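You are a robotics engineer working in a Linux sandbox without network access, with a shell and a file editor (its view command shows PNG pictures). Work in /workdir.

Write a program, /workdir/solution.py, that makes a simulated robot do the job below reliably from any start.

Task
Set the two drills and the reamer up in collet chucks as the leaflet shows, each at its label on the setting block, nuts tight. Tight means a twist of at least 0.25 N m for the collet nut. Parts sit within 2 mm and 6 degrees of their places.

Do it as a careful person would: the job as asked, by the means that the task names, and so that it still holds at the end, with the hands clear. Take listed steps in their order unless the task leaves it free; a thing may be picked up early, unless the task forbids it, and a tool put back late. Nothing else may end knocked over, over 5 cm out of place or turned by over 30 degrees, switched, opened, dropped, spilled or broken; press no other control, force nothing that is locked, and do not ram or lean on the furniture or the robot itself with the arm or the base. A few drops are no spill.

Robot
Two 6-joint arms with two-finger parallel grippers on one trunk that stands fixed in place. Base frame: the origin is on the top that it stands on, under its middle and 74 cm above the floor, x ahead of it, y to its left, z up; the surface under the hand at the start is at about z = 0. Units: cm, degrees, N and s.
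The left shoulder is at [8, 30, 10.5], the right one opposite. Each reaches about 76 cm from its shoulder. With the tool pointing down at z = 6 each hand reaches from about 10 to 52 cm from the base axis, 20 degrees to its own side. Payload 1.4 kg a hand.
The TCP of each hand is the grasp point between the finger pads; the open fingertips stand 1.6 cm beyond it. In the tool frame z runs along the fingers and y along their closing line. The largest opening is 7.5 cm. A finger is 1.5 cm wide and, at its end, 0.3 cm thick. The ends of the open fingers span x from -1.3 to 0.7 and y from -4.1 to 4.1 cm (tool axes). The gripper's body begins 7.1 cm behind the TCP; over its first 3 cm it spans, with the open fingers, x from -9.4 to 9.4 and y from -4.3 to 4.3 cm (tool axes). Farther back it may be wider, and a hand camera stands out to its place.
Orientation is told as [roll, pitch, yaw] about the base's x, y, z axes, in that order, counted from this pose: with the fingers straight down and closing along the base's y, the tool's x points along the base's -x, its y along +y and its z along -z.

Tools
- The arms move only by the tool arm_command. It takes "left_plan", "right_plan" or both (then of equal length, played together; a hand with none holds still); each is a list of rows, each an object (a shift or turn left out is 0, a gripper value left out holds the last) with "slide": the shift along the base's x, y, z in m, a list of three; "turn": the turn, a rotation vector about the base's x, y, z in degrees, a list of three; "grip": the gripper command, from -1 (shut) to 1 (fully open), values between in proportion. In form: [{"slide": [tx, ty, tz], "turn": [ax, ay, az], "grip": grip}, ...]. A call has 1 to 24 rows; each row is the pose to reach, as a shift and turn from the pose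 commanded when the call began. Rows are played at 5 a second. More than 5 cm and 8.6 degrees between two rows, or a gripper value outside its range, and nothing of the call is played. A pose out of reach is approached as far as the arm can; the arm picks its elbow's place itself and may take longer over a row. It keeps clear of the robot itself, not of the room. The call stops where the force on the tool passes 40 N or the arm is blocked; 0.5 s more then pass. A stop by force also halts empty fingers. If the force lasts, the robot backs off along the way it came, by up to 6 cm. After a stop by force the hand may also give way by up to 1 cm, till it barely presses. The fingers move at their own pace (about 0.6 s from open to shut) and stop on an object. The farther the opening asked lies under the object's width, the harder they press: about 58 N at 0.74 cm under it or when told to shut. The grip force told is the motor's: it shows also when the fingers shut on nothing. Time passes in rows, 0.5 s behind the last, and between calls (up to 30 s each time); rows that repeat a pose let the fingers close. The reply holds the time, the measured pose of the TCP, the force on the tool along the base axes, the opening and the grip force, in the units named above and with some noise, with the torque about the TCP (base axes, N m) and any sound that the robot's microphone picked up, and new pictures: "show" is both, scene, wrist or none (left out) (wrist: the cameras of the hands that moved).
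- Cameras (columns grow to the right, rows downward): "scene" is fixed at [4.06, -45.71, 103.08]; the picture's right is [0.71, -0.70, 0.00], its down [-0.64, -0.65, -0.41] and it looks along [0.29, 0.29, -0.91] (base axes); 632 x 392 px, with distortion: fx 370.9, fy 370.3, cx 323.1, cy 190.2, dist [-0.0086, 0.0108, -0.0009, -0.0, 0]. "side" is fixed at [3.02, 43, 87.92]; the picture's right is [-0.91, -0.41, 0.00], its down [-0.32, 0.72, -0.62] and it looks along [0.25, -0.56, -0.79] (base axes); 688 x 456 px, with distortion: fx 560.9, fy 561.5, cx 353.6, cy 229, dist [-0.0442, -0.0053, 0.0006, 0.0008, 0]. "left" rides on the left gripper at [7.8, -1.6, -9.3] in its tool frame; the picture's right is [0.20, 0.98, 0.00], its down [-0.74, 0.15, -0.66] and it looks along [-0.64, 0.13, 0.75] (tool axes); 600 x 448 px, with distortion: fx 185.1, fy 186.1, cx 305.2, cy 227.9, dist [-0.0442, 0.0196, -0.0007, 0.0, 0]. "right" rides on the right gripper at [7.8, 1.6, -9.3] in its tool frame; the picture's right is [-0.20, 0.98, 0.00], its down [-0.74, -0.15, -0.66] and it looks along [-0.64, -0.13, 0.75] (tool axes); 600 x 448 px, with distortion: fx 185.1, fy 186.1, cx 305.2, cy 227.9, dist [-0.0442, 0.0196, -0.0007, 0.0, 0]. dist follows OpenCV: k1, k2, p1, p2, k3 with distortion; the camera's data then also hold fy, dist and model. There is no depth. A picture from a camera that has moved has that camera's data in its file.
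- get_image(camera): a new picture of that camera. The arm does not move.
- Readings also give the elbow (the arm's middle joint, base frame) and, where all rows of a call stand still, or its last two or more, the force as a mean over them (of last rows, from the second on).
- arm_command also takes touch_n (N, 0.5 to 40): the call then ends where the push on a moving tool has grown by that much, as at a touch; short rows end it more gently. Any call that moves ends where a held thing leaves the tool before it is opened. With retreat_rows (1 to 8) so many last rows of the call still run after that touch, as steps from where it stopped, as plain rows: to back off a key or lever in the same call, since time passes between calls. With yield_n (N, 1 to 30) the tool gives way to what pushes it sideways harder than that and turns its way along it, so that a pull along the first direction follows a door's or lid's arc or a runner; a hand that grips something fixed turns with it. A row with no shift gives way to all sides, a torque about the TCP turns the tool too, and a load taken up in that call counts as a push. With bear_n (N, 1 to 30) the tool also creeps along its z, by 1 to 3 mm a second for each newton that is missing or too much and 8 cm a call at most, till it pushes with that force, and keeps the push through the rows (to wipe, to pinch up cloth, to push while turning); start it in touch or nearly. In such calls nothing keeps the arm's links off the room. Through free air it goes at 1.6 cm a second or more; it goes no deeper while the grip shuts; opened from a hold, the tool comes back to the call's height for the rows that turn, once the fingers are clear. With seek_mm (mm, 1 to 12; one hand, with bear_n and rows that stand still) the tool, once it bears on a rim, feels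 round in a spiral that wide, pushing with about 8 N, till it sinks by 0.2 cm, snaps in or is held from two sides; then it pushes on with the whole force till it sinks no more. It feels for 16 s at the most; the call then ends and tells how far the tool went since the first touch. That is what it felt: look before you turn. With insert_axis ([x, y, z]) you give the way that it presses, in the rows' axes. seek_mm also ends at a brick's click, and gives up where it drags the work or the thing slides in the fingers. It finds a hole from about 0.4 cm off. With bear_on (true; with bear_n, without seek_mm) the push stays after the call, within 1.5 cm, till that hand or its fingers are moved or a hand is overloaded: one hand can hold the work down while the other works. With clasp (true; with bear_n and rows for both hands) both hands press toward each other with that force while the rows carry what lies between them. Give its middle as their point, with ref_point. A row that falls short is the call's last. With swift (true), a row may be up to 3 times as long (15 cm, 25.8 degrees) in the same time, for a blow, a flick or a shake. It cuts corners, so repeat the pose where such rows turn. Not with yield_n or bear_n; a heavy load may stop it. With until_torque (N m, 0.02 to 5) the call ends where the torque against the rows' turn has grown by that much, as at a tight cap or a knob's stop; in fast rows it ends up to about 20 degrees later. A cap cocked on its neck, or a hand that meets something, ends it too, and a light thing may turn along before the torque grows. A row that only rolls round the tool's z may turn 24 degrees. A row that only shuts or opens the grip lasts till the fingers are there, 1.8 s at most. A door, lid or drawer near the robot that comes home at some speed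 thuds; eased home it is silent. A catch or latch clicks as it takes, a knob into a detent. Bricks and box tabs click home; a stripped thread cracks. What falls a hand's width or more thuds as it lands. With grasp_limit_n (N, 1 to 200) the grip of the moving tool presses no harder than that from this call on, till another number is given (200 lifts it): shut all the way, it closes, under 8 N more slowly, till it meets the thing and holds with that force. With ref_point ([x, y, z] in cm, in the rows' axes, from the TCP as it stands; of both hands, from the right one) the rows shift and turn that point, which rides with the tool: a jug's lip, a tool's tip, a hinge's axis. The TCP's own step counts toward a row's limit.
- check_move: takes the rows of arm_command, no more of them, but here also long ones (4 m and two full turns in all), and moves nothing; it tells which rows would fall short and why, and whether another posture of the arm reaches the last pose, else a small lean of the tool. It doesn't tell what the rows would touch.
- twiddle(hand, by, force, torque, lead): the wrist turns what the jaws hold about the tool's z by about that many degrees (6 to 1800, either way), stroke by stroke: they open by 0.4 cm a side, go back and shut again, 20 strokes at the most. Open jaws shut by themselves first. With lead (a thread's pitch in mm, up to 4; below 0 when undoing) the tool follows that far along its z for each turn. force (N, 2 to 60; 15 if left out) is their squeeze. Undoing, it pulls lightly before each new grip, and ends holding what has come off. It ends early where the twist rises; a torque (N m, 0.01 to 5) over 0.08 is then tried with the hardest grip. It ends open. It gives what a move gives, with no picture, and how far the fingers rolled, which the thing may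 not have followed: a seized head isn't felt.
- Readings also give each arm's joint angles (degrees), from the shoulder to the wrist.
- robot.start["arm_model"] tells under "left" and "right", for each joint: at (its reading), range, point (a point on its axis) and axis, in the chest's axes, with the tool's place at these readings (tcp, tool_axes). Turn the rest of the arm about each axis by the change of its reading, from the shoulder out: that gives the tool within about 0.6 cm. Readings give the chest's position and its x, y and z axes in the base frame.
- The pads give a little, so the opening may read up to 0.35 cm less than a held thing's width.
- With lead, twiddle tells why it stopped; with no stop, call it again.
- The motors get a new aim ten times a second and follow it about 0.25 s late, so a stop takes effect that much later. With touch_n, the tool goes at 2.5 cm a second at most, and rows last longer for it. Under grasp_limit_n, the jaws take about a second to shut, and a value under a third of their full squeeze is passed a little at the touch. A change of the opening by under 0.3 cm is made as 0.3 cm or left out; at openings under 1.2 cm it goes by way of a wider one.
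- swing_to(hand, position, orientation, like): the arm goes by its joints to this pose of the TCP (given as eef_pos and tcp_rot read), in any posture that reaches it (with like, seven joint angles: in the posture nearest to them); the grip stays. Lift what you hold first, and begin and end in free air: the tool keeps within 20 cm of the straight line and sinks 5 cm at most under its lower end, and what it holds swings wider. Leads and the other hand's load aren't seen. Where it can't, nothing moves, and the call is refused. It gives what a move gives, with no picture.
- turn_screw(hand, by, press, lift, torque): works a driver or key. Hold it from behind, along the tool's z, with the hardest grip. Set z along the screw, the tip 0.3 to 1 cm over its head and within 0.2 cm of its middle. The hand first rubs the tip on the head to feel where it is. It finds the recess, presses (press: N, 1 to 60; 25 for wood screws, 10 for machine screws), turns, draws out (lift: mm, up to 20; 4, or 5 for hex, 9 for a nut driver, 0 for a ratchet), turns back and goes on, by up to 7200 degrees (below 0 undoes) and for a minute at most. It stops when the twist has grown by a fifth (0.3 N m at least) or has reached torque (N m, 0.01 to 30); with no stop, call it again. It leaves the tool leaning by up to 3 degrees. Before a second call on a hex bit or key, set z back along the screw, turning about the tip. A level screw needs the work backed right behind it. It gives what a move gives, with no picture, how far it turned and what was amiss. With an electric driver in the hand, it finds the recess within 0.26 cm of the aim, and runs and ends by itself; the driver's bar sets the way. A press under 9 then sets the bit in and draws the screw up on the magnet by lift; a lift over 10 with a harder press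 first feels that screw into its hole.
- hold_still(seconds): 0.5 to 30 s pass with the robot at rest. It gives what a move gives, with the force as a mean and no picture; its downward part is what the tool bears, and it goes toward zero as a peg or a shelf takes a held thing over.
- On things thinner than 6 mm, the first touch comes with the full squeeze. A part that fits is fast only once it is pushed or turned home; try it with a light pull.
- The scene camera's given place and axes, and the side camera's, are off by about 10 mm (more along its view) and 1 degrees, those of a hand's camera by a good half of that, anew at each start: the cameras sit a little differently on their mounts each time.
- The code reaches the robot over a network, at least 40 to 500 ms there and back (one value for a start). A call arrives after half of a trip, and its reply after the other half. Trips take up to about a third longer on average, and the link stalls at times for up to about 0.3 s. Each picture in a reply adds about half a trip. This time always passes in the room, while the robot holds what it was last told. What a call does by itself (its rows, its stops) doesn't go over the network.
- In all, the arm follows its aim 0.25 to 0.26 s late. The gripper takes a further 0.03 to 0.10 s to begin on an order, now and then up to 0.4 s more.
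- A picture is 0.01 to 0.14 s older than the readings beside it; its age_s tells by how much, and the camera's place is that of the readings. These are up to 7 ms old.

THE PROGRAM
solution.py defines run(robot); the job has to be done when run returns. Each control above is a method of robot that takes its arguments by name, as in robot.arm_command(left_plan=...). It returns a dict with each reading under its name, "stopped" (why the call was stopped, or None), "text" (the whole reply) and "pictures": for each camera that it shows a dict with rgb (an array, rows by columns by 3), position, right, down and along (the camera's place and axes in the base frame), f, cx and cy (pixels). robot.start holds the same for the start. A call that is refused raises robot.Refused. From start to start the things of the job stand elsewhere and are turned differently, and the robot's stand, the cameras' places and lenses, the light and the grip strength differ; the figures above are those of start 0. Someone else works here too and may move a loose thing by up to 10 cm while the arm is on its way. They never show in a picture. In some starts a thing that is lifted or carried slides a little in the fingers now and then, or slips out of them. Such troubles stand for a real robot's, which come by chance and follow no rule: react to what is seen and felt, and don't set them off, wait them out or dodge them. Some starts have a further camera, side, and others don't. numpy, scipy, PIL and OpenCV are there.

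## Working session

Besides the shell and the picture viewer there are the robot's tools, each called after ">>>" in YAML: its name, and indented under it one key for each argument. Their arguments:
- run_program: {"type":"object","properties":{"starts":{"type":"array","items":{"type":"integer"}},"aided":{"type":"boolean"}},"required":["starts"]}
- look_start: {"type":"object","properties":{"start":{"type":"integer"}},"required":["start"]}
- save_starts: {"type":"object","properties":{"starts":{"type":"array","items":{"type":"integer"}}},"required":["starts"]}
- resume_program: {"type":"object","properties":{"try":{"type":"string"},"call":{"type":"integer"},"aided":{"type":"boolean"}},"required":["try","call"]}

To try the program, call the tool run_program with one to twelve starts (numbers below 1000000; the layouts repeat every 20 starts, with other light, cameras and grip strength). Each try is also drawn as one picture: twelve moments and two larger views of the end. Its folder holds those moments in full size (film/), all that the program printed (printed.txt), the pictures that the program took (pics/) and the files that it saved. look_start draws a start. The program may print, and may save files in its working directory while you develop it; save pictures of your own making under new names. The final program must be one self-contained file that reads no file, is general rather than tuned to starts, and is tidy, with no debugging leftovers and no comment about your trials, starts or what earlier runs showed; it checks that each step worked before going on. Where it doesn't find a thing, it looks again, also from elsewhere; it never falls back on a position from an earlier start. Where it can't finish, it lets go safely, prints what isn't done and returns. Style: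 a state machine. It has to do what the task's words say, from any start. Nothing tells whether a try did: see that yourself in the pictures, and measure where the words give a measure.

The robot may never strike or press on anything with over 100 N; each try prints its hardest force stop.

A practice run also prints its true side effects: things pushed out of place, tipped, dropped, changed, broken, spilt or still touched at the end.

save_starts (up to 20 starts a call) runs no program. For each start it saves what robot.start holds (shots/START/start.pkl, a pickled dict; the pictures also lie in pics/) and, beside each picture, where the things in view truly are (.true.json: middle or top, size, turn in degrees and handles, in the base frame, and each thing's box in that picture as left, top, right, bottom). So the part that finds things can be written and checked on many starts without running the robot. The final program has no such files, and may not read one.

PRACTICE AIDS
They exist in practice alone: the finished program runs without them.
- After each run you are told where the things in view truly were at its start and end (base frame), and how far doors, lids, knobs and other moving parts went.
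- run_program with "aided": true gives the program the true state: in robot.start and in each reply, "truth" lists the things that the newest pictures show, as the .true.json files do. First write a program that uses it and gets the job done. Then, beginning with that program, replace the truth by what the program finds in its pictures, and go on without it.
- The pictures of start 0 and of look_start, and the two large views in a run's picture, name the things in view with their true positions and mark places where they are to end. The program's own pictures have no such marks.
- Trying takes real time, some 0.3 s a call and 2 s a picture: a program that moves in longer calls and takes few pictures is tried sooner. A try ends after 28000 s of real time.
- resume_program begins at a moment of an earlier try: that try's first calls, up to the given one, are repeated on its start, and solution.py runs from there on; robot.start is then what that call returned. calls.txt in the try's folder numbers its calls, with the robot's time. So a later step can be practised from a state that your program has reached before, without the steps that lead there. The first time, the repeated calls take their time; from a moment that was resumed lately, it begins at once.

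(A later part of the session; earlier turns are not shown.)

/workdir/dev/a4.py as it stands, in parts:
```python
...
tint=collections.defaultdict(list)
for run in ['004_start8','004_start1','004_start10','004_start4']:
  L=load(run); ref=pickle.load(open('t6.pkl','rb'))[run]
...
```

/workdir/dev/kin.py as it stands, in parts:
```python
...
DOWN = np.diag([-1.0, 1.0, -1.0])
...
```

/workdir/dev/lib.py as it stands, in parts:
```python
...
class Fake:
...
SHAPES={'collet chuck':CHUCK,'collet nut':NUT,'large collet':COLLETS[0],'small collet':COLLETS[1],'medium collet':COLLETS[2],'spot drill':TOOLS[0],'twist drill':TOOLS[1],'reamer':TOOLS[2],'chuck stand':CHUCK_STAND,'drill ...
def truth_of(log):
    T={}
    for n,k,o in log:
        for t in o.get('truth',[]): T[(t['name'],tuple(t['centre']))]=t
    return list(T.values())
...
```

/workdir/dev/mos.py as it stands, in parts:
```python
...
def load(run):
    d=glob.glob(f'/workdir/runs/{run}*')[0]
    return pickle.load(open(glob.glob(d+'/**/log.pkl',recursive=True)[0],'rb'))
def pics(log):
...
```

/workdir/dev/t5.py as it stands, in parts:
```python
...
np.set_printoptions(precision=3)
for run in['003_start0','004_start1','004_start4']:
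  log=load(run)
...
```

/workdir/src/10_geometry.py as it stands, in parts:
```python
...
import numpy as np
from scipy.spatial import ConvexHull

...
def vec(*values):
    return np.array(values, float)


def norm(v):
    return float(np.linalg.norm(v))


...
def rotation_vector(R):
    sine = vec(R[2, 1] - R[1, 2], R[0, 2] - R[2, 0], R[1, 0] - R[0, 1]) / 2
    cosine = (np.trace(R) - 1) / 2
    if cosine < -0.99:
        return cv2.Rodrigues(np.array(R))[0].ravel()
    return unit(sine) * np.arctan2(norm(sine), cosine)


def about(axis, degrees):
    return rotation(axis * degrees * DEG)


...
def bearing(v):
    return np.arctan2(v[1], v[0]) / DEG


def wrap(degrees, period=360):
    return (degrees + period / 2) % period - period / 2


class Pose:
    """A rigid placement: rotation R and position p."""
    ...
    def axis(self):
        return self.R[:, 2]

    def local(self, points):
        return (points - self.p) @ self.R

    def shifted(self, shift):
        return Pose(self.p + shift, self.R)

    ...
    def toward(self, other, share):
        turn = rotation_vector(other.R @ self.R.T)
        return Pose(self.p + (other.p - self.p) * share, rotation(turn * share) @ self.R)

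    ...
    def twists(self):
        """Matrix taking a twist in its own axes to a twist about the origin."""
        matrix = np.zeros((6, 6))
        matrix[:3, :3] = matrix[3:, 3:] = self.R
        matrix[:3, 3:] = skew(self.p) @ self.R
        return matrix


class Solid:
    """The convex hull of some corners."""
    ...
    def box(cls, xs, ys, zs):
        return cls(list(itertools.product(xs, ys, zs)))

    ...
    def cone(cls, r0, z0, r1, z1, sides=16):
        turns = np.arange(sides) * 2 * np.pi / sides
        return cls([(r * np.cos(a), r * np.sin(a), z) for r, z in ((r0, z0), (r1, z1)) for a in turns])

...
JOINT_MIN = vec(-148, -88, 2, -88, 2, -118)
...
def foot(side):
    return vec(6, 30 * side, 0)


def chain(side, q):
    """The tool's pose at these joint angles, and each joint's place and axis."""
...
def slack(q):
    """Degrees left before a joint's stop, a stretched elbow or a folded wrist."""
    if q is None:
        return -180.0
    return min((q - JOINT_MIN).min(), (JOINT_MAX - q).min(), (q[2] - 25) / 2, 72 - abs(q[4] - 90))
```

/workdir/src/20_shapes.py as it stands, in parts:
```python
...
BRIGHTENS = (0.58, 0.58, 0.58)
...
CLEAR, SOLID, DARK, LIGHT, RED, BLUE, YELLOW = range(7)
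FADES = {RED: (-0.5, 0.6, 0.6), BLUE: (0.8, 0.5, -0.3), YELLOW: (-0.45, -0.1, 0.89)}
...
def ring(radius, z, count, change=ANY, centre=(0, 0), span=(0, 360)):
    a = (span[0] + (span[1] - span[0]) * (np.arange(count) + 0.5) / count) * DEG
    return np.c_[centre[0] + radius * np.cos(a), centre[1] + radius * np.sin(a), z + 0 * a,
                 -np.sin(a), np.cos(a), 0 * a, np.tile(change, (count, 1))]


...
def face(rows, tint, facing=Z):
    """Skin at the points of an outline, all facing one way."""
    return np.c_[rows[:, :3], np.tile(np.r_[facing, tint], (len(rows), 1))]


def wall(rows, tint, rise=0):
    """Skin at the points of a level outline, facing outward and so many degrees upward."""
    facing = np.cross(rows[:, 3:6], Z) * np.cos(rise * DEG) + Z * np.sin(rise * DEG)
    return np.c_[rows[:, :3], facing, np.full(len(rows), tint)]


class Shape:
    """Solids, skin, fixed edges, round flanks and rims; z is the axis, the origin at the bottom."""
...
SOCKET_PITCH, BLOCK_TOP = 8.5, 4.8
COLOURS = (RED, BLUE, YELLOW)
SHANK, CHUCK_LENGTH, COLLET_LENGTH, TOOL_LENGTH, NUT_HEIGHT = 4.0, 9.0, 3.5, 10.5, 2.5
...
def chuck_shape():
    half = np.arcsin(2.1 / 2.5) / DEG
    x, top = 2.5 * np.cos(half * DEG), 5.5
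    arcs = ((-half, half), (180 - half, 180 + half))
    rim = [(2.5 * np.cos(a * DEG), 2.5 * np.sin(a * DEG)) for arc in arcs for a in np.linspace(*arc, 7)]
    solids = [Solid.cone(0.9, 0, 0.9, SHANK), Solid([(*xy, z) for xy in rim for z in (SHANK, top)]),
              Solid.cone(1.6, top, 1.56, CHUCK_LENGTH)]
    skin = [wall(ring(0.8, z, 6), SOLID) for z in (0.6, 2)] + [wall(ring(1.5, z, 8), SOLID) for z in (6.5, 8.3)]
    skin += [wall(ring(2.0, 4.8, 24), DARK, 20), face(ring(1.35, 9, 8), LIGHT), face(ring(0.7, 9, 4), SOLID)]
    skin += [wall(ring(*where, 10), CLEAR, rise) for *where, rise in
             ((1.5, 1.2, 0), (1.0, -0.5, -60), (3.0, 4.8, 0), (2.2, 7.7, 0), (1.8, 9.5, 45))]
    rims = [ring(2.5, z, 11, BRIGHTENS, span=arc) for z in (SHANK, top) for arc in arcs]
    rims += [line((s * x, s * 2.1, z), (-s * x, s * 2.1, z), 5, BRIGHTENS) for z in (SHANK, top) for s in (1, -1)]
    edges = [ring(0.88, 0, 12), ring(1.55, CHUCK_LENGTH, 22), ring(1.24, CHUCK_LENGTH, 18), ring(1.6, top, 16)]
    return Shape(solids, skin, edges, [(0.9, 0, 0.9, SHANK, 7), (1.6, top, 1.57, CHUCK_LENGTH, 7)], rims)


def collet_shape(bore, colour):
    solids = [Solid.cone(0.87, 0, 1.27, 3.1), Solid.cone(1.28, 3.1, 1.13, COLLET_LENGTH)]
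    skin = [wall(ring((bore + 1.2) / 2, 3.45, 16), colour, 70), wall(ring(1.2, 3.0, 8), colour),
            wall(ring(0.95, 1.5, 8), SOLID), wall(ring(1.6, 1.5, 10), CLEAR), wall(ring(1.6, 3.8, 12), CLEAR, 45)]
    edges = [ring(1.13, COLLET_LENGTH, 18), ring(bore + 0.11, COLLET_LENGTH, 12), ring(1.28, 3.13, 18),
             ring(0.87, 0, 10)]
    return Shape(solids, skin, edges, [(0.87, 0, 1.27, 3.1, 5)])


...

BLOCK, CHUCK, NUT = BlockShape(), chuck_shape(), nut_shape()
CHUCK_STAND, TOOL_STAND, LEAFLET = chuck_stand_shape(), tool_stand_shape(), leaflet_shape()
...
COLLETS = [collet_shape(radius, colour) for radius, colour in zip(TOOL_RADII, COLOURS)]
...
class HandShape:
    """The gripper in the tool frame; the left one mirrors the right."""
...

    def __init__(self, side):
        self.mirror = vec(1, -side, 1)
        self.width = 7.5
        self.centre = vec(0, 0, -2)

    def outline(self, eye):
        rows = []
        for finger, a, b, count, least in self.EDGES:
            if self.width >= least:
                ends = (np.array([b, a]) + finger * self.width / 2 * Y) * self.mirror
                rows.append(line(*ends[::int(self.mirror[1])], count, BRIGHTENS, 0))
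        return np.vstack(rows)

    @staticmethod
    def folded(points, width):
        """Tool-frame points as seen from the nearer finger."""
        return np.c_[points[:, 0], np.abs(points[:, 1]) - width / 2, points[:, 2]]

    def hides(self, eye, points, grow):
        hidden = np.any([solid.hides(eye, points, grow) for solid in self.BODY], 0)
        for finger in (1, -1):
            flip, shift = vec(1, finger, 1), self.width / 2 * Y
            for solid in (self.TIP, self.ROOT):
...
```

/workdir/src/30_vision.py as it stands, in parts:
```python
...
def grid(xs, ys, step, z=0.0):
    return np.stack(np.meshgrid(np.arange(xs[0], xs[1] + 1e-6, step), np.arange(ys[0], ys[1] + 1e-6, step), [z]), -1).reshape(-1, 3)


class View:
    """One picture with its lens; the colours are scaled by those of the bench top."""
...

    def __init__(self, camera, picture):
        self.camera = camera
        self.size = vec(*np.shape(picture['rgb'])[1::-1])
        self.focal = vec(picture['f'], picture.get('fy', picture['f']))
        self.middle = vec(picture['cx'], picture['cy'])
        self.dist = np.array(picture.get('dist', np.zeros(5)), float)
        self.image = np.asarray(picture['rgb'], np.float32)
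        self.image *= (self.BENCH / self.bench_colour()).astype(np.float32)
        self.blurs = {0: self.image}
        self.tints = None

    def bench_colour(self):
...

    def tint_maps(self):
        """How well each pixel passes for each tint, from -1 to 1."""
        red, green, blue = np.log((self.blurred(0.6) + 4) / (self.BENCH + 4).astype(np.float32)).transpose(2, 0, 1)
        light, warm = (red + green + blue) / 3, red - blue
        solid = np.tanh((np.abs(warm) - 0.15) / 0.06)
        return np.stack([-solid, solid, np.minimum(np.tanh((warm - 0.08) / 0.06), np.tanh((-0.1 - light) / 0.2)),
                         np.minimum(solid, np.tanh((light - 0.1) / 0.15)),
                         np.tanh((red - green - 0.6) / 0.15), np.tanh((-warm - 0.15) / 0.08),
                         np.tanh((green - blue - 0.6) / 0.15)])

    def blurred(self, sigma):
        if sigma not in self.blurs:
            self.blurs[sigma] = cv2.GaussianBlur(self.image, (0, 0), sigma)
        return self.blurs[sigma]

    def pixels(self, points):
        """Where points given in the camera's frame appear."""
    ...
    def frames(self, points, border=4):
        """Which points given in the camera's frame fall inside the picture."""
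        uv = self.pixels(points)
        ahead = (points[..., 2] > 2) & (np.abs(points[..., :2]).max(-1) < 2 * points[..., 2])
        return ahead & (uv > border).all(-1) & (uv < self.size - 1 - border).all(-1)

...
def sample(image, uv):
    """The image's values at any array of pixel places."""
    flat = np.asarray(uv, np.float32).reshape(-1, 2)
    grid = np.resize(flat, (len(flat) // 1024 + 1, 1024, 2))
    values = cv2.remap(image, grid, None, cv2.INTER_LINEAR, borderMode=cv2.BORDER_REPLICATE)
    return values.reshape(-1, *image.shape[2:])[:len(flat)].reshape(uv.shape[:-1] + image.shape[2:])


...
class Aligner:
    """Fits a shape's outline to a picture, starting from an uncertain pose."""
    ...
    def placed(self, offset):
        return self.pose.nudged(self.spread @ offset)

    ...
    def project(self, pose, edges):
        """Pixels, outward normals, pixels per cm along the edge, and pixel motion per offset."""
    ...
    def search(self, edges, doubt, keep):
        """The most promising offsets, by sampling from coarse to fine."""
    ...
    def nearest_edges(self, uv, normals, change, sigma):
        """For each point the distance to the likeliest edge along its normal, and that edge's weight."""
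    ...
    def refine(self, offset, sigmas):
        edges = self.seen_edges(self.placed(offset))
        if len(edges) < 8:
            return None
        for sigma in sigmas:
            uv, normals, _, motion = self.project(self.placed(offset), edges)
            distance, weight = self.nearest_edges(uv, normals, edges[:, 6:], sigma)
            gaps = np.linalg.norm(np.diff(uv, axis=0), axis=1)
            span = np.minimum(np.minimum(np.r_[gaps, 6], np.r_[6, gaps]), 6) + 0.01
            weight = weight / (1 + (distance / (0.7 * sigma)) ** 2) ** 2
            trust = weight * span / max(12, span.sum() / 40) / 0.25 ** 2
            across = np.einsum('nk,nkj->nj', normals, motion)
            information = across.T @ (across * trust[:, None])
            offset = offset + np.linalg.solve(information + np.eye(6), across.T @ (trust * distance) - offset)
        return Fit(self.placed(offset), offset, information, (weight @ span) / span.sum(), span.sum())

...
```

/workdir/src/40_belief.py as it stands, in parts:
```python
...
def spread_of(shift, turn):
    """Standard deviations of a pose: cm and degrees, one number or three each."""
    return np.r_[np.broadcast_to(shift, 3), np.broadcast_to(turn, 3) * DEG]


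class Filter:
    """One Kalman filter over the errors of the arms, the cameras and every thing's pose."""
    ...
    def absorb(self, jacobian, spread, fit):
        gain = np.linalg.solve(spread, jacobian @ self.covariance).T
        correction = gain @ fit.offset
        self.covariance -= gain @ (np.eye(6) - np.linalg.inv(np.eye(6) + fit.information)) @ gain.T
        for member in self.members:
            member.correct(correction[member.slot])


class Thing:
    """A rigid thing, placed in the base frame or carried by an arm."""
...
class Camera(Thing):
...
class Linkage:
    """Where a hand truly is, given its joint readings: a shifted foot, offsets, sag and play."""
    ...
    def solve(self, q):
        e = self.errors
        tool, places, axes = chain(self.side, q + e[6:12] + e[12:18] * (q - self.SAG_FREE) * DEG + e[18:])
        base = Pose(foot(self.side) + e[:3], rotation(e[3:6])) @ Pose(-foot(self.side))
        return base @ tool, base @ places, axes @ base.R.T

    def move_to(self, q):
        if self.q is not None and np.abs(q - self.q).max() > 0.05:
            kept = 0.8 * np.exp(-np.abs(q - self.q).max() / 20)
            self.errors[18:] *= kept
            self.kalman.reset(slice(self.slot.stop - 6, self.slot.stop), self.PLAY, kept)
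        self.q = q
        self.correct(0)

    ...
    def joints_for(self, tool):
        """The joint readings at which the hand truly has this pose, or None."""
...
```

```bash
cd /workdir && python3 - <<'E'
def sub(p,*pairs):
    s=open(p).read()
    for a,b in pairs:
        assert a in s,(p,a)
        s=s.replace(a,b)
    open(p,'w').write(s)
s=open('src/30_vision.py').read()
a=s.index('    def tint_maps'); b=s.index('    def blurred')
s=s[:a]+'''    def tint_maps(self):
        """How well each pixel passes for each tint, from -1 to 1."""
        red, green, blue = np.log((self.blurred(0.6) + 4) / (self.BENCH + 4).astype(np.float32)).transpose(2, 0, 1)
        light, warm = (red + green + blue) / 3, red - blue
        black, neutral = np.tanh((-0.9 - light) / 0.15), np.tanh((warm - 0.13) / 0.06)
        solid = np.maximum(np.tanh((np.abs(warm) - 0.15) / 0.06), black)
        return np.stack([-solid, solid, np.maximum(black, np.minimum(neutral, np.tanh((-0.1 - light) / 0.2))),
                         np.minimum(neutral, np.tanh((light - 0.05) / 0.15)),
                         np.tanh((red - green - 0.3 * (green - blue) - 0.35) / 0.08), np.tanh((-warm - 0.13) / 0.06),
                         np.tanh((green - blue - 0.47) / 0.1)])

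'''+s[b:]
open('src/30_vision.py','w').write(s)
sub('src/30_vision.py',("        self.tints = None\n",""),
("""            uv, normals, _, motion = self.project(self.placed(offset), edges)
            distance, weight = self.nearest_edges(uv, normals, edges[:, 6:], sigma)
""","""            uv, normals, _, motion = self.project(self.placed(offset), edges)
            pixels_per_cm = np.median(self.view.focal[0] / (self.placed(offset) @ edges[:, :3])[:, 2])
            sigma = np.hypot(sigma, 0.05 * pixels_per_cm)
            distance, weight = self.nearest_edges(uv, normals, edges[:, 6:], sigma)
"""))
sub('src/20_shapes.py',
("""    skin = [wall(ring(0.8, z, 6), SOLID) for z in (0.6, 2)] + [wall(ring(1.5, z, 8), SOLID) for z in (6.5, 8.3)]
    skin += [wall(ring(2.0, 4.8, 24), DARK, 20), face(ring(1.35, 9, 8), LIGHT), face(ring(0.7, 9, 4), SOLID)]
""","""    skin = [wall(ring(1.5, 6.6, 10), SOLID), wall(ring(1.5, 8.3, 14), LIGHT), wall(ring(2.05, 4.8, 20), DARK),
            wall(ring(2.05, 5.4, 12), DARK, 70), face(ring(1.9, SHANK, 8), DARK, -Z), face(ring(1.3, 9, 8), SOLID)]
"""),
("((1.5, 1.2, 0), (1.0, -0.5, -60),","((1.6, 2.4, 0), (1.0, -0.5, -60),"),
("""    edges = [ring(0.88, 0, 12), ring(1.55, CHUCK_LENGTH, 22), ring(1.24, CHUCK_LENGTH, 18), ring(1.6, top, 16)]
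    return Shape(solids, skin, edges, [(0.9, 0, 0.9, SHANK, 7), (1.6, top, 1.57, CHUCK_LENGTH, 7)], rims)""",
"""    edges = [ring(1.53, CHUCK_LENGTH, 22), ring(1.24, CHUCK_LENGTH, 22, BRIGHTENS), ring(1.58, top, 16)]
    return Shape(solids, skin, edges, [(1.6, top, 1.58, CHUCK_LENGTH, 8)], rims)"""),
("""            wall(ring(0.95, 1.5, 8), SOLID), wall(ring(1.6, 1.5, 10), CLEAR), wall(ring(1.6, 3.8, 12), CLEAR, 45)]
    edges = [ring(1.13, COLLET_LENGTH, 18), ring(bore + 0.11, COLLET_LENGTH, 12), ring(1.28, 3.13, 18),
             ring(0.87, 0, 10)]
    return Shape(solids, skin, edges, [(0.87, 0, 1.27, 3.1, 5)])""",
"""            wall(ring(1.6, 1.5, 10), CLEAR), wall(ring(1.6, 3.8, 12), CLEAR, 45)]
    edges = [ring(1.13, COLLET_LENGTH, 22, FADES[colour]), ring(bore, 3.42, 14, BRIGHTENS),
             ring(1.27, 2.75, 22, FADES[colour])]
    return Shape(solids, skin, edges, [(0.87, 0, 1.22, 2.7, 4)])"""),
("wall(ring(1.2, 3.0, 8), colour)","wall(ring(1.25, 2.95, 8), colour)"),
)
E
cat > src/45_search.py <<'E'
# ---------------------------------------------------------------- searching pictures for things

class Survey:
    """Pictures prepared for a search. Known things and the arms tell nothing; stands are background."""

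    def __init__(self):
        self.sights = []

    def add(self, cell, view, but=()):
        camera, pose = view.camera, view.camera.pose
        width, height = view.size.astype(int)
        uv = grid((1.5, width), (1.5, height), 4)[:, :2]
        rays = view.rays(uv) @ pose.R.T
        ends = pose.p + rays * np.minimum(pose.p[2] / np.maximum(-rays[:, 2], 1e-3), 120)[:, None]
        stands = [thing for thing in cell.things if thing.shape in (CHUCK_STAND, TOOL_STAND)]

        def mask(flags):
            small = flags.reshape(len(np.unique(uv[:, 1])), -1).astype(np.float32)
            return cv2.resize(small, (width, height))

        told = 1 - mask(cell.hidden(camera, ends, [*but, *stands]) | (rays[:, 2] > -0.15))
        told[[0, -1]] = told[:, [0, -1]] = 0
        maps = view.tint_maps()
        on_stand = mask(cell.hidden(camera, ends, [thing for thing in cell.things if thing not in stands or thing in but]))
        maps[CLEAR] += on_stand * np.maximum(maps[LIGHT] - maps[CLEAR], 0)
        maps[SOLID], maps[LIGHT] = maps[SOLID] * (1 - on_stand), maps[LIGHT] * (1 - on_stand)
        atlas = np.stack([maps * told, np.broadcast_to(told, maps.shape)], -1).reshape(-1, width, 2)
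        self.sights.append((view, pose, atlas))
        return self

    def likeness(self, skin, R, places):
        """From -1 to 1: how well a skin, turned by R, fits the pictures at each of the places."""
        offsets, facing, halo = skin[:, :3] @ R.T, skin[:, 3:6] @ R.T, skin[:, 6] == CLEAR
        total, seen = np.zeros(len(places)), np.zeros(len(places))
        for view, pose, atlas in self.sights:
            middles = pose.local(places + offsets.mean(0))
            near = view.frames(middles, -40)
            if not near.any():
                continue
            distance = np.linalg.norm(middles[near], axis=1)
            cosine = -(middles[near] / distance[:, None]) @ (facing @ pose.R).T
            weight = np.where(halo, np.maximum(1 - np.abs(cosine) / 0.45, 0), np.maximum(cosine, 0))
            for part, share in ((halo, 0.35), (~halo, 0.65)):
                weight[:, part] *= share / (weight[:, part].sum(1, keepdims=True) + 0.1)
            weight *= np.minimum(view.focal[0] / distance / 6, 1)[:, None]
            points = pose.local(places[near]).astype(np.float32)[:, None] + (offsets @ pose.R).astype(np.float32)
            uv = np.clip(view.pixels(points), 0, view.size - 1)
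            uv[..., 1] += skin[:, 6] * view.size[1]
            values = sample(atlas, uv)
            total[near] += (weight * values[..., 0]).sum(1)
            seen[near] += (weight * values[..., 1]).sum(1)
        return total / (seen + 0.15)

    def polish(self, shape, pose, step, turn):
        """Climb to the best place and heading nearby."""
        for scale in (0.6, 0.3, 0.15):
            shifts, best = grid((-1, 1), (-1, 1), 1) * step * scale, (-1, pose)
            for degrees in (0, -turn * scale, turn * scale) if turn else (0,):
                turned = pose.turned(about(Z, degrees), pose @ shape.centre)
                scores = self.likeness(shape.skin, turned.R, turned.p + shifts)
                if scores.max() > best[0]:
                    best = scores.max(), turned.shifted(shifts[scores.argmax()])
            score, pose = best
        return score, pose

    def find(self, shape, places, allowed=lambda pose: True, count=1):
        """The likeliest poses of a shape resting on the bench, with their scores."""
        found = []
        for rest in RESTS[shape]:
            anchors = places + Z * (rest.pose @ rest.anchor)[2]
            probe = face(ring(rest.spot, 0, 6), rest.tint)
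            scores = self.likeness(probe, np.eye(3), anchors)
            order = np.argsort(-scores)[:rest.most]
            anchors = anchors[order[scores[order] > -0.3]]
            if not len(anchors):
                continue
            turns = [about(Z, yaw) @ rest.pose.R for yaw in rest.yaws]
            scores = np.array([self.likeness(shape.skin, R, anchors - R @ rest.anchor) for R in turns])
            best, scores = scores.argmax(0), scores.max(0)
            for _ in range(2 * count + 3):
                i = scores.argmax()
                if scores[i] < 0.05:
                    break
                pose = Pose(anchors[i] - turns[best[i]] @ rest.anchor, turns[best[i]])
                found.append(self.polish(shape, pose, 1.0, rest.yaws[1] - rest.yaws[0] if len(turns) > 1 else 0))
                scores[np.linalg.norm(anchors - anchors[i], axis=1) < 0.3 * shape.reach + 0.8] = -1
        chosen = []
        for score, pose in sorted(found, key=lambda item: -item[0]):
            apart = all(norm((pose @ shape.centre - other @ shape.centre)[:2]) > 3.7 for _, other in chosen)
            if apart and allowed(pose):
                chosen.append((score, pose))
        return chosen[:count]


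@dataclass
class Rest:
    """A way of lying on the bench, and a spot on the thing that gives it away."""
    pose: Pose
    yaws: range
    anchor: np.ndarray
    tint: int
    spot: float
    most: int


ON_SIDE = about(X, 90)
RESTS = {BLOCK: [Rest(Pose(), range(0, 360, 4), vec(-3.02, -3.94, BLOCK_TOP), BLUE, 0.35, 30)],
         CHUCK_STAND: [Rest(Pose(), range(0, 180, 9), vec(0, 0, 4.6), LIGHT, 2.8, 900)],
         TOOL_STAND: [Rest(Pose(), range(0, 360, 12), vec(0, 0, 2.5), LIGHT, 4.0, 600)],
         LEAFLET: [Rest(Pose(), range(-150, -20, 6), vec(0, -8.2, 3), LIGHT, 1.0, 1200)],
         NUT: [Rest(Pose(), range(1), vec(0, 0, 2.4), DARK, 1.4, 3000)],
         CHUCK: [Rest(Pose(0.3 * Z), range(0, 180, 60), vec(0, 0, 5), SOLID, 1.5, 1500),
                 Rest(Pose(2.3 * Z, ON_SIDE), range(0, 360, 24), vec(0, 0, 4.8), DARK, 0.7, 400)]}
RESTS.update({collet: [Rest(Pose(0.1 * Z), range(1), vec(0, 0, 3.5), colour, 0.8, 200),
                       Rest(Pose(0.87 * Z, about(X, 82.5)), range(0, 360, 20), vec(0, 0, 3.2), colour, 0.4, 60)]
              for collet, colour in zip(COLLETS, COLOURS)})


E
cat > src/50_cell.py <<'E'
# ---------------------------------------------------------------- the robot in its cell

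class Setback(Exception):
    """A step did not go as it should."""


def camera_pose(picture):
    axes = np.array([picture['right'], picture['down'], picture['along']], float).T
    left, _, right = np.linalg.svd(axes)
    return Pose(picture['position'], left @ right)


def link_balls(tool, places):
    """Centres of balls that cover an arm's links, from the shoulder to the gripper's body."""
    stops = [*places[1:5], tool @ vec(-4.4, 0, -11)]
    return np.vstack([np.linspace(a, b, n, endpoint=False) for a, b, n in zip(stops, stops[1:], (7, 7, 2, 2))])


def near_rays(eye, points, centres, radius):
    """Which lines of sight pass within a radius of any of the centres."""
    sights, centres = points - eye, np.atleast_2d(centres) - eye
    lengths = (sights ** 2).sum(1)[:, None]
    dots = sights @ centres.T
    share = np.clip(dots / lengths, 0, 1)
    return ((centres ** 2).sum(1) - 2 * share * dots + share ** 2 * lengths < radius ** 2).any(1)


class Arm:
    """One arm: its readings, where its hand truly is, and its commands in true poses."""
    LINK_RADIUS = 4.6

    def __init__(self, cell, name):
        self.cell, self.name, self.side = cell, name, SIDES[name]
        self.linkage = Linkage(cell.kalman, self.side)
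        self.hand = Thing(cell.kalman, 'hand', HandShape(self.side), Pose(), np.zeros(6), self.linkage)
        self.read(cell.robot.start)
        mount = self.reading.inverse @ camera_pose(cell.robot.start['pictures'][name])
        self.camera = Camera(cell.kalman, name, mount, spread_of((0.45, 0.45, 0.6), 0.45), self.linkage)
        self.held = None

    @property
    def pose(self):
        return self.linkage.pose

    @property
    def width(self):
        return self.hand.shape.width

    @property
    def balls(self):
        return link_balls(self.pose, self.linkage.places)

    def read(self, reply):
        roll, pitch, yaw = reply[self.name + '_tcp_rot']
        self.reading = Pose(reply[self.name + '_eef_pos'], about(Z, yaw) @ about(Y, pitch) @ about(X, roll) @ DOWN)
        self.hand.shape.width = reply[self.name + '_width']
        self.force = np.array(reply.get(self.name + '_mean force', reply[self.name + '_contact_force']), float)
        self.torque = np.array(reply[self.name + '_wrist_torque'], float)
        q = joints_for(self.side, self.reading)
        self.linkage.move_to(np.delete(reply[self.name + '_joint angles'], 2) if q is None else q)

    def play(self, postures, opening=None, **options):
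        """Run through joint postures, one a row. Gives the last reply."""
        for start in range(0, len(postures), 24):
            rows = []
            for q in postures[start:start + 24]:
                goal = chain(self.side, q)[0]
                rows.append({'slide': ((goal.p - self.reading.p) / 100).tolist(),
                             'turn': (rotation_vector(goal.R @ self.reading.R.T) / DEG).tolist()})
                if opening is not None:
                    rows[-1]['grip'] = float(np.clip(opening / 3.75 - 1, -1, 1))
            last = start + 24 >= len(postures)
            given = {key: value for key, value in options.items() if last or key != 'show'}
            reply = self.cell.take(self.cell.robot.arm_command(**{self.name + '_plan': rows}, **given))
            if reply['stopped']:
                break
        return reply

    def straight(self, goal, step=2.5):
        """Joint postures along the straight way to a pose."""
        distance, degrees = self.pose.gap(goal)
        count = int(max(distance / step, degrees / 6)) + 1
        postures = [self.linkage.joints_for(self.pose.toward(goal, (i + 1) / count)) for i in range(count)]
        if any(slack(q) < -1 for q in postures):
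            raise Setback(f'the {self.name} arm cannot reach along its way')
        return postures

    def glide(self, goal, step=2.5, rests=1, **options):
        postures = self.straight(goal, step)
        return self.play(postures + postures[-1:] * rests, **options)

    def grip(self, opening, rests=4, **options):
        return self.play([self.linkage.q] * rests, opening, **options)


class Cell:
    """The robot, the things around it, and all that is known about where they are."""

    def __init__(self, robot):
        self.robot, self.kalman, self.things = robot, Filter(), []
        self.arms = [Arm(self, name) for name in SIDES]
        self.left, self.right = self.arms
        self.cameras = {arm.name: arm.camera for arm in self.arms}
        for name, picture in robot.start['pictures'].items():
            if name not in self.cameras:
                self.cameras[name] = Camera(self.kalman, name, camera_pose(picture), spread_of((0.9, 0.9, 1.3), 0.7))
        self.add('stand', ROBOT_STAND, Pose(), np.zeros(6))
        self.views = {}
        self.take(robot.start)

    def take(self, reply):
        for arm in self.arms:
            if arm.name + '_eef_pos' in reply:
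                arm.read(reply)
        self.views = {name: View(self.cameras[name], picture, self.posture)
                      for name, picture in (reply.get('pictures') or {}).items()}
        return reply

    def picture(self, name):
        if name not in self.views:
            self.take(self.robot.get_image(camera=name))
        return self.views[name]

    @property
    def posture(self):
        return [(arm.linkage.q, arm.width) for arm in self.arms]

    def recall(self, views):
        """Go through earlier pictures, each with the arms as they stood for it."""
        now = self.posture
        for view in [*views, None]:
            for arm, (q, width) in zip(self.arms, view.posture if view else now):
                arm.linkage.move_to(q)
                arm.hand.shape.width = width
            if view:
                yield view

    def add(self, name, shape, pose, deviations):
        self.things.append(Thing(self.kalman, name, shape, pose, deviations))
        return self.things[-1]

    def hidden(self, camera, points, but=()):
        """Which points of the base frame the camera cannot see for hands, arms and things."""
        eye, hidden = camera.pose.p, np.zeros(len(points), bool)
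        for arm in self.arms:
            own = camera is arm.camera
            if not own:
                hidden |= near_rays(eye, points, [*arm.balls, arm.camera.pose.p], Arm.LINK_RADIUS + 1)
            near = near_rays(eye, points, arm.pose @ vec(-4, 0, -8), 15)
            if arm.hand not in but and near.any():
                hidden[near] |= arm.hand.shape.hides(arm.pose.local(eye), arm.pose.local(points[near]),
                                                     0.12 if own else 1.5)
        for thing in self.things:
            if thing not in but:
                pose = thing.pose
                near = near_rays(eye, points, pose @ thing.shape.centre, thing.shape.reach)
                for solid in thing.shape.solids if near.any() else ():
                    hidden[near] |= solid.hides(pose.local(eye), pose.local(points[near]), -0.03)
        return hidden

    def align(self, view, thing):
        """Lay a thing's outline over a picture. Gives the fit and the means to accept it."""
        camera = view.camera
        jacobian = np.linalg.solve(thing.pose.twists(), thing.jacobian() - camera.jacobian())
        spread = self.kalman.spread(jacobian)

        def hidden(pose, points):
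            covered = self.hidden(camera, camera.pose @ pose @ points, [thing])
            for solid in thing.shape.solids:
                covered |= solid.hides(pose.local(np.zeros(3)), points, -0.07)
            return covered

        fit = Aligner(view, thing.shape, camera.pose.inverse @ thing.pose, spread, hidden).run()
        return fit, lambda: self.kalman.absorb(jacobian, spread, fit)

    def measure(self, view, thing, least=0.5):
        """Improve the belief by a thing's look in a picture; None if it is not seen there."""
        fit, accept = self.align(view, thing)
        if fit is None or fit.support < least or fit.length < 25:
            return None
        accept()
        return fit


E
python3 - <<'E'
exec(open('/workdir/dev/sub.py').read()) if False else None
open('/workdir/dev/sub.py','w').write('''def sub(p,*pairs):
    p='/workdir/src/'+p if not p.startswith('/') else p
    s=open(p).read()
    for a,b in pairs:
        assert a in s,(p,a)
        s=s.replace(a,b)
    open(p,'w').write(s)
def between(p,a,b,new):
    p='/workdir/src/'+p if not p.startswith('/') else p
    s=open(p).read(); i=s.index(a); j=s.index(b,i+1) if b else len(s)
    open(p,'w').write(s[:i]+new+s[j:])
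''')
exec(open('/workdir/dev/sub.py').read())
sub('30_vision.py',("def __init__(self, camera, picture):\n        self.camera = camera","def __init__(self, camera, picture, posture):\n        self.camera, self.posture = camera, posture"))
sub('20_shapes.py',("BLOCK, CHUCK, NUT =",'''def robot_stand_shape():
    solids = [Solid.cone(5, 0, 4.6, 12), Solid([*Solid.cone(3.5, 10, 3.5, 11).corners, *Solid.cone(3.5, 69, 3.5, 70).corners - 20 * X])]
    for side in SIDES.values():
        solids += [Solid(Solid.box((-4, 4), (-10.2, 10.2), (0, 1)).corners + foot(side)),
                   Solid(Solid.cone(4.6, 0, 4.6, 8).corners + foot(side))]
    return Shape(solids, [np.zeros((0, 7))], [np.zeros((0, 9))])


ROBOT_STAND = robot_stand_shape()
BLOCK, CHUCK, NUT ='''),("        self.centre = vec(0, 0, -2)\n","        self.solids = ()\n"))
E
cd dev && cat > f1.py <<'E'
from lib import *
def match(name,pose,shape,T):
    c=pose@shape.centre; ts=[t for t in T if SHAPES.get(t['name']) is shape]
    if not ts: return '?'
    t=min(ts,key=lambda t:norm(c-t['centre'])); d=norm((c-t['centre'])[:2])
    return '%.1f%s'%(d,'' if (t['tilt']>45)==(pose.axis[2]<.7) else 'TILT')+('/%d'%wrap(bearing(pose.R[:,0])-t['yaw'],360 if shape in(TOOL_STAND,LEAFLET) else 180) if shape.reach>4 and t['tilt']<45 else '')
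AREA=grid((4,68),(-70,48),.6); COARSE=grid((14,72),(-66,40),1.2)
for run,idx in [('004_start8',[2,8,16,32,44,51]),('004_start1',[2,8,16,32,44,51]),('004_start10',[2,8,16,32,44,51]),('004_start4',[2,8,16,32,44,51]),('003_start0',[2,8,20,26,28,31])]:
    L=load(run); T=truth_of(L); cell=Cell(Fake(L[0][2])); views=[]; t0=time.time()
    for i,(n,k,o) in enumerate(L):
        cell.take(o)
        if i in idx:
            v,=cell.views.values(); views.append(v)
            for a in cell.arms:
                if v.camera is a.camera: cell.measure(v,a.hand)
    c=[(Survey().add(cell,v).find(BLOCK,AREA),v) for v in cell.recall(views)]
    print(run,'block',[('%.2f'%x[0][0],x[0][1].p[:2].round(1).tolist()) for x,v in c if x],'%.1fs'%(time.time()-t0))
    s,p=max((x[0] for x,v in c if x),key=lambda x:x[0])
    block=cell.add('block',BLOCK,p,spread_of((1.5,1.5,.02),(.02,.02,3)))
    for shapes in([CHUCK_STAND,TOOL_STAND,LEAFLET],COLLETS+[NUT,CHUCK]):
        S=Survey()
        for v in cell.recall(views):
            for t in cell.things[1:4]: cell.measure(v,t)
            S.add(cell,v)
        for sh in shapes:
            t0=time.time(); n=3 if sh in(NUT,CHUCK) else 1
            r=S.find(sh,COARSE if sh.reach>8 else AREA,count=n+1); name=[k for k,x in SHAPES.items() if x is sh][0]
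            print('  ',name,['%.2f %s'%(s,match(name,p,sh,T)) for s,p in r],'%.1fs'%(time.time()-t0))
            if sh.reach>8: cell.add(name,sh,r[0][1],spread_of((.8,.8,.02),(.02,.02,3)))
E
time python3 f1.py
```

```text
004_start8 block [('0.82', [32.0, -17.4]), ('0.65', [30.6, -18.8]), ('0.86', [31.4, -17.8]), ('0.35', [11.9, -32.6]), ('0.20', [33.1, -21.2]), ('0.72', [30.4, -19.6])] 1.0s
   chuck stand ['0.79 0.7/0', '0.51 3.6/0'] 0.7s
   drill stand ['0.71 1.0/0', '0.47 5.1/0'] 0.6s
   leaflet ['0.62 0.5/0', '0.50 61.8/72'] 0.6s
   large collet ['0.73 29.6TILT', '0.61 0.3'] 0.2s
   small collet ['0.53 47.6TILT', '0.53 38.4'] 0.2s
   medium collet ['0.76 7.2TILT', '0.75 0.3'] 0.2s
   collet nut ['0.86 0.6', '0.73 0.4', '0.63 9.4', '0.62 21.8'] 0.1s
   collet chuck ['0.68 0.5/-16', '0.56 0.8/77', '0.51 17.5TILT/-49', '0.51 21.6TILT/35'] 0.7s
004_start1 block [('0.83', [30.3, -17.6]), ('0.64', [31.7, -16.8]), ('0.86', [30.2, -17.6]), ('0.50', [7.9, -25.1]), ('0.48', [29.9, -16.0]), ('0.77', [32.1, -19.1])] 1.0s
   chuck stand ['0.80 0.8/0', '0.52 5.3/-1'] 0.7s
   drill stand ['0.82 0.8/-1', '0.57 58.1/160'] 0.7s
   leaflet ['0.81 1.3/0', '0.52 14.6/4'] 0.6s
   large collet ['0.89 0.4', '0.74 23.5TILT'] 0.2s
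   small collet ['0.74 36.1TILT', '0.55 32.7'] 0.2s
   medium collet ['0.82 0.4', '0.72 9.0TILT'] 0.2s
   collet nut ['0.92 0.9', '0.88 0.8', '0.86 0.7', '0.67 14.2'] 0.1s
   collet chuck ['0.64 24.4TILT/-2', '0.62 0.7/-20', '0.56 0.7/-89', '0.45 34.1/-54'] 0.8s
004_start10 block [('0.82', [30.6, -18.1]), ('0.72', [30.6, -18.3]), ('0.85', [30.9, -18.1]), ('0.28', [12.4, -38.0]), ('0.40', [31.9, -20.1]), ('0.75', [29.4, -21.1])] 1.0s
   chuck stand ['0.52 2.6/-1', '0.50 2.6/1'] 0.7s
   drill stand ['0.72 0.6/0', '0.46 29.9/-165'] 0.7s
   leaflet ['0.67 35.9/63', '0.63 0.5/-2'] 0.6s
   large collet ['0.78 37.5TILT', '0.63 25.0TILT'] 0.2s
   small collet ['0.71 32.0TILT', '0.57 31.9TILT'] 0.2s
   medium collet ['0.74 16.3TILT', '0.41 14.1'] 0.2s
   collet nut ['0.91 0.1', '0.88 0.1', '0.73 0.2', '0.66 6.8'] 0.1s
   collet chuck ['0.70 9.5TILT/41', '0.68 12.5TILT/63', '0.67 18.6TILT/40', '0.63 22.9TILT/54'] 0.7s
004_start4 block [('0.81', [32.0, -16.9]), ('0.62', [31.0, -18.1]), ('0.77', [31.0, -17.3]), ('0.21', [20.7, -36.4]), ('0.66', [30.0, -19.4])] 0.9s
   chuck stand ['0.75 26.0/5', '0.55 0.6/0'] 0.8s
   drill stand ['0.77 27.1/-179', '0.72 1.0/0'] 0.7s
   leaflet ['0.70 2.1/1', '0.60 7.3/3'] 0.6s
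   large collet ['0.40 44.3TILT', '0.36 90.9TILT'] 0.2s
   small collet ['0.59 0.5', '0.49 107.7TILT'] 0.2s
   medium collet ['0.75 0.3', '0.47 16.7TILT'] 0.2s
   collet nut ['0.92 0.4', '0.92 0.3', '0.90 0.2', '0.61 47.3'] 0.1s
   collet chuck ['0.58 0.5/-18', '0.44 39.3TILT/29', '0.44 42.1TILT/2', '0.42 22.6TILT/14'] 0.7sTraceback (most recent call last):
  File "/workdir/dev/f1.py", line 13, in <module>
    v,=cell.views.values(); views.append(v)
    ^^
ValueError: too many values to unpack (expected 1)

real	0m25.608s
user	0m35.107s
sys	0m0.534s
```

```bash
cd /workdir && cat > src/60_paths.py <<'E'
# ---------------------------------------------------------------- moving without touching

def facing_out(side, heading, radius, height, tilt=0.0, roll=0.0):
    """A tool pose at a bearing and distance from an arm's foot, leaning outward by so much."""
    R = about(Z, heading)
    return Pose(foot(side) + R @ vec(radius, 0, height), R @ about(Y, -tilt) @ about(Z, roll) @ DOWN)


class Room:
    """What one arm has to keep clear of, as a cloud of points."""

    def __init__(self, arm, but=()):
        self.arm = arm
        other, = (each for each in arm.cell.arms if each is not arm)
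        clouds = [thing.pose @ thing.shape.cloud for thing in arm.cell.things
                  if thing not in but and thing is not arm.held]
        balls = np.vstack([other.balls, other.pose @ other.hand.shape.BALLS])
        self.points = np.vstack([balls, *clouds])
        self.radii = np.where(np.arange(len(self.points)) < len(balls), Arm.LINK_RADIUS + 2, 0)
        self.tree = cKDTree(self.points)

    def hand_gap(self, tool, width):
        """Least distance from the gripper to anything, the bench included."""
        shape = self.arm.hand.shape
        near = self.tree.query_ball_point(tool @ vec(-1, 0, -8), 17)
        points, radii = tool.local(self.points[near]), self.radii[near]
        folded = shape.folded(points, width)
        gaps = [solid.distance(folded) for solid in (shape.TIP, shape.ROOT)]
        gaps += [solid.distance(points) for solid in (*shape.BODY, shape.camera)]
        return min((np.min(gaps, 0) - radii).min(initial=5), (shape.extremes(width) @ tool.R[2]).min() + tool.p[2])

    def load_gap(self, shape, pose):
        near = self.tree.query_ball_point(pose @ shape.centre, shape.reach + 4)
        points = pose.local(self.points[near])
        gaps = np.min([solid.distance(points) for solid in shape.solids], 0) - self.radii[near]
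        return min(gaps.min(initial=5), (shape.corners @ pose.R[2]).min() + pose.p[2])

    def link_gap(self, tool, places):
        balls = link_balls(tool, places)[5:]
        distance, nearest = self.tree.query(balls)
        own_foot = np.linalg.norm(balls[7:] - places[1], axis=1).min() - Arm.LINK_RADIUS
        return min((distance - self.radii[nearest]).min(), balls[:, 2].min(), own_foot) - Arm.LINK_RADIUS + 1

    def gap(self, q, width):
        tool, places, _ = self.arm.linkage.solve(q)
        held = self.arm.held
        load = self.load_gap(held.shape, tool @ held.placement) if held else 5
        return min(self.hand_gap(tool, width), self.link_gap(tool, places), load)

    def sweep(self, a, b):
        """Postures from one to another, a row apart."""
        poses = [chain(self.arm.side, a + (b - a) * share)[0] for share in np.linspace(0, 1, 7)]
        gaps = np.array([p.gap(q) for p, q in zip(poses, poses[1:])]).max(0) * 6
        count = int(max(gaps[0] / 3.6, gaps[1] / 7.0, np.abs(b - a).max() / 9)) + 1
        return [a + (b - a) * (i + 1) / count for i in range(count)]

    def route(self, goal, width):
        """Postures that lead to a goal with room to spare, or None."""
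        start, rng = self.arm.linkage.q, np.random.default_rng(1)
        ends = [(chain(self.arm.side, q)[0], self.gap(q, width)) for q in (start, goal)]
        known = {}

        def roomy(q):
            tool = chain(self.arm.side, q)[0]
            need = min(2.2, *(gap - 0.25 + 0.12 * (tool.gap(end) @ vec(1, 0.15)) for end, gap in ends))
            return slack(q) > -1 and self.gap(q, width) >= need

        def free(a, b):
            key = (*a, *b)
            if key not in known:
                rows = np.array([a, *self.sweep(a, b)])
                known[key] = all(map(roomy, rows[1:])) and all(map(roomy, (rows[1:] + rows[:-1]) / 2))
            return known[key]

        def raised(q):
            tool = chain(self.arm.side, q)[0]
            backed = [joints_for(self.arm.side, tool.shifted(way * 4)) for way in (Z, -tool.axis)]
            return [q] + [np.clip(q + vec(0, -lift, 0, 0, 0, 0), JOINT_MIN + 3, None) for lift in (7, 15, 28)] + \
                [each for each in backed if slack(each) > 0] + [vec(q[0], -25, 100, 70, 90, q[5])]

        ways = [[start, a, b, goal] for a in raised(start) for b in raised(goal)]
        ways.sort(key=lambda way: sum(np.linalg.norm((a - b) * (1, 1.5, 1, 0.5, 0.4, 0.3)) for a, b in zip(way, way[1:])))
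        for _ in range(60):
            a, b = (raised(q)[rng.integers(4)] + rng.normal(0, 1, 6) * (10, 8, 10, 10, 15, 25) for q in (start, goal))
            ways.append([start, a, vec(a[0], -25, 100, 70, 90, a[5]), vec(b[0], -25, 100, 70, 90, b[5]), b, goal])
        for way in ways:
            legs = [(a, b) for a, b in zip(way, way[1:]) if np.abs(a - b).max() > 1e-6]
            if all(slack(q) > -1 for q in way[1:]) and all(free(a, b) for a, b in legs):
                return [q for a, b in legs for q in self.sweep(a, b)] or [goal]
        return None


def travel(arm, goal, opening=None, **options):
    """Take the hand through free air to a pose."""
    q = arm.linkage.joints_for(goal)
    rows = Room(arm).route(q, max(arm.width, opening or 0)) if slack(q) > -1 else None
    if rows is None:
        raise Setback(f'no free way for the {arm.name} arm')
    before = [arm.linkage.q, *rows][-2]
    reply = arm.play([*rows[:-1], before + (q - before) * 0.7, q, q], opening, **options)
    if reply['stopped']:
        raise Setback(f'the {arm.name} arm was stopped on its way: {reply["stopped"]}')


E
python3 - <<'E'
exec(open('/workdir/dev/sub.py').read())
sub('10_geometry.py',("import ConvexHull","import ConvexHull, cKDTree"))
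sub('20_shapes.py',("""    def __init__(self, side):
        self.mirror = vec(1, -side, 1)
""","""    BALLS = np.array([(0, 0, -2), (-4, 0, -7), (6, 0, -9.3)])

    def __init__(self, side):
        self.mirror = vec(1, -side, 1)
        self.camera = Solid([*Solid.box((5.9, 9.8), (-0.3, 3.5), (-11.6, -7.5)).corners * self.mirror,
                             *Solid.box((0, 1), (-1, 1), (-13, -9)).corners])
"""),("""    @staticmethod
    def folded""","""    def extremes(self, width):
        finger = np.vstack([self.TIP.corners, self.ROOT.corners]) + width / 2 * Y
        return np.vstack([finger, finger * (1, -1, 1), self.camera.corners, *(solid.corners for solid in self.BODY)])

    @staticmethod
    def folded"""))
E
cat > dev/rec.py <<'E'
import pickle, traceback
LOG=[]
_out=open('notes.txt','w')
np.set_printoptions(precision=2, suppress=True, linewidth=200)
def note(*a):
    print('[%d]'%(len(LOG)-1),*a,file=_out,flush=True)
class Rec:
    def __init__(self, robot):
        self._r = robot; LOG.append(('start', {}, robot.start)); self.start = robot.start; self.Refused = robot.Refused
    def __getattr__(self, name):
        f = getattr(self._r, name)
        def call(**kw):
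            out = f(**kw); LOG.append((name, kw, out)); return out
        return call
def save_log():
    for n,k,o in LOG:
        for p in (o.get('pictures') or {}).values():
            p['png']=cv2.imencode('.png',p.pop('rgb'),[cv2.IMWRITE_PNG_COMPRESSION,1])[1]
    pickle.dump(LOG, open('log.pkl', 'wb'))
def run(robot):
    r = Rec(robot)
    try: main(r)
    except Exception: traceback.print_exc(); traceback.print_exc(file=_out)
    finally: save_log(); _out.close()
E
cat > dev/build.sh <<'E'
#!/bin/bash
# build.sh [experiment.py]  -> solution.py with recorder ; build.sh final -> clean
cd /workdir
if [ "$1" = final ]; then cat src/*.py > solution.py; else cat src/*.py dev/rec.py dev/$1 > solution.py; fi
python3 -m py_compile solution.py
E
chmod +x dev/build.sh
python3 - <<'E'
exec(open('/workdir/dev/sub.py').read())
sub('/workdir/dev/mos.py',("""    return pickle.load(open(glob.glob(d+'/**/log.pkl',recursive=True)[0],'rb'))""","""    L=pickle.load(open(glob.glob(d+'/**/log.pkl',recursive=True)[0],'rb'))
    for n,k,o in L:
        for p in (o.get('pictures') or {}).values():
            if 'png' in p: p['rgb']=cv2.imdecode(p.pop('png'),1)
    return L"""),("d=glob.glob(f'/workdir/runs/{run}*')[0]","d=(glob.glob(f'/workdir/runs/{run}') or glob.glob(f'/workdir/runs/{run}*'))[0]"))
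E
cat > dev/e3.py <<'E'
def main(r):
    cell=Cell(r)
    for arm,hs in((cell.right,(-55,-5,40)),(cell.left,(10,-30,-65))):
        for h in hs:
            travel(arm,facing_out(arm.side,h,24,21,12),0 if h!=hs[0] else None,show='wrist'); note(arm.name,arm.linkage.q)
        travel(arm,facing_out(arm.side,arm.side*80,19,20,8),7.5,show='both')
    r.get_image(camera='scene')
E
dev/build.sh e3.py; cd dev; python3 - <<'E'
from lib import *
for r,z,t in[(24,21,12),(19,20,8),(38,21,25),(24,23,15),(20,24,15)]: q=joints_for(-1,facing_out(-1,0,r,z,t)); print(q,slack(q))
cell=Cell(Fake(pickle.load(open('/workdir/shots/0/start.pkl','rb'))))
t=time.time(); R=Room(cell.right); print(len(R.points)); print(len(R.route(joints_for(-1,facing_out(-1,40,24,21,12)),7.5)),time.time()-t)
E
```

```text
[ 0.   -5.2  88.96 84.24 90.   -0.  ] 3.757389694836604
[  0.   -12.81  97.68  87.13  90.    -0.  ] 0.8728214058355803
[ 0.   13.28 70.92 70.8  90.   -0.  ] 17.203129912521007
[ 0.   -6.21 85.11 86.1  90.   -0.  ] 1.8990867591814151
[  0.   -13.29  88.24  90.05  90.    -0.  ] -2.053723434958755
1864
12 0.028287410736083984
```

>>> run_program:
  starts: [2,17]
  aided: true

```text
start 2: the program ran to its end; ended at 27 s after 9 calls; force stops 0; side effects: none; picture: runs/005_start2/film.png
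truly, at the start (base frame, cm): collet chuck middle [32.3, 14.4, 4.5], turned -1.0 degrees; large collet middle [55.5, -52.0, 1.8], turned 28.0 degrees; spot drill middle [71.7, -26.0, 5.7], turned -32.0 degrees; collet chuck middle [24.5, 4.5, 5.1], turned -39.0 degrees; small collet middle [58.0, -39.8, 1.8], turned -7.0 degrees; twist drill middle [61.2, -19.5, 5.7], turned -32.0 degrees; collet chuck middle [37.1, 7.5, 4.5], turned -135.0 degrees; medium collet middle [51.7, -46.5, 1.8], turned -126.0 degrees; reamer middle [66.4, -22.7, 5.7], turned -32.0 degrees; collet nut middle [9.8, 14.1, 1.3], turned 23.0 degrees; collet nut middle [17.3, -14.4, 1.3], turned -158.0 degrees; collet nut middle [20.6, -4.9, 1.3], turned -159.0 degrees; safety goggles middle [27.6, 41.7, 3.7], turned -25.0 degrees; drill stand middle [64.9, -25.3, 1.7], turned -32.0 degrees; chuck stand middle [24.5, 4.5, 2.3], turned -39.0 degrees; leaflet middle [65.1, 3.9, 13.3], turned -46.0 degrees
truly, at the end (base frame, cm): collet chuck middle [32.3, 14.4, 4.5], turned -1.0 degrees; large collet middle [55.5, -52.0, 1.8], turned 28.0 degrees; spot drill middle [71.7, -26.0, 5.7], turned -32.0 degrees; collet chuck middle [24.5, 4.5, 5.1], turned -39.0 degrees; small collet middle [58.0, -39.8, 1.8], turned -7.0 degrees; twist drill middle [61.2, -19.5, 5.7], turned -32.0 degrees; collet chuck middle [37.1, 7.5, 4.5], turned -135.0 degrees; medium collet middle [51.7, -46.5, 1.8], turned -126.0 degrees; reamer middle [66.4, -22.7, 5.7], turned -32.0 degrees; collet nut middle [9.8, 14.1, 1.3], turned 23.0 degrees; collet nut middle [17.3, -14.4, 1.3], turned -158.0 degrees; collet nut middle [20.6, -4.9, 1.3], turned -159.0 degrees; safety goggles middle [27.6, 41.7, 3.7], turned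 -25.0 degrees

start 17: the program ran to its end; ended at 24 s after 9 calls; force stops 0; side effects: none; picture: runs/005_start17/film.png
truly, at the start (base frame, cm): collet chuck middle [46.4, 17.8, 4.5], turned 122.0 degrees; large collet middle [25.4, -48.0, 1.1], turned -138.0 degrees; spot drill middle [35.0, -56.8, 5.7], turned -101.0 degrees; collet chuck middle [46.8, 9.3, 4.5], turned -90.0 degrees; small collet middle [16.0, -62.0, 1.8], turned -72.0 degrees; twist drill middle [37.5, -44.6, 5.7], turned -101.0 degrees; collet chuck middle [41.1, -4.9, 4.5], turned 176.0 degrees; medium collet middle [22.0, -37.7, 1.8], turned 63.0 degrees; reamer middle [36.2, -50.7, 5.7], turned -101.0 degrees; collet nut middle [22.9, 23.4, 1.3], turned -62.0 degrees; collet nut middle [13.9, 3.8, 1.3], turned 63.0 degrees; collet nut middle [9.5, -6.5, 1.3], turned -79.0 degrees; drill stand middle [33.3, -50.1, 1.7], turned -101.0 degrees; safety goggles middle [59.0, 35.0, 3.7], turned -70.0 degrees; chuck stand middle [34.0, 12.0, 2.3], turned -90.0 degrees; leaflet middle [56.1, -19.0, 13.3], turned -87.0 degrees
truly, at the end (base frame, cm): collet chuck middle [46.4, 17.8, 4.5], turned 122.0 degrees; large collet middle [25.4, -48.0, 1.1], turned -138.0 degrees; spot drill middle [35.0, -56.8, 5.7], turned -101.0 degrees; collet chuck middle [46.8, 9.3, 4.5], turned -90.0 degrees; small collet middle [16.0, -62.0, 1.8], turned -72.0 degrees; twist drill middle [37.5, -44.6, 5.7], turned -101.0 degrees; collet chuck middle [41.1, -4.9, 4.5], turned 176.0 degrees; medium collet middle [22.0, -37.7, 1.8], turned 63.0 degrees; reamer middle [36.2, -50.7, 5.7], turned -101.0 degrees; collet nut middle [22.9, 23.4, 1.3], turned -62.0 degrees; collet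 nut middle [13.9, 3.8, 1.3], turned 63.0 degrees; collet nut middle [9.5, -6.5, 1.3], turned -79.0 degrees; drill stand middle [33.3, -50.1, 1.7], turned -101.0 degrees
```

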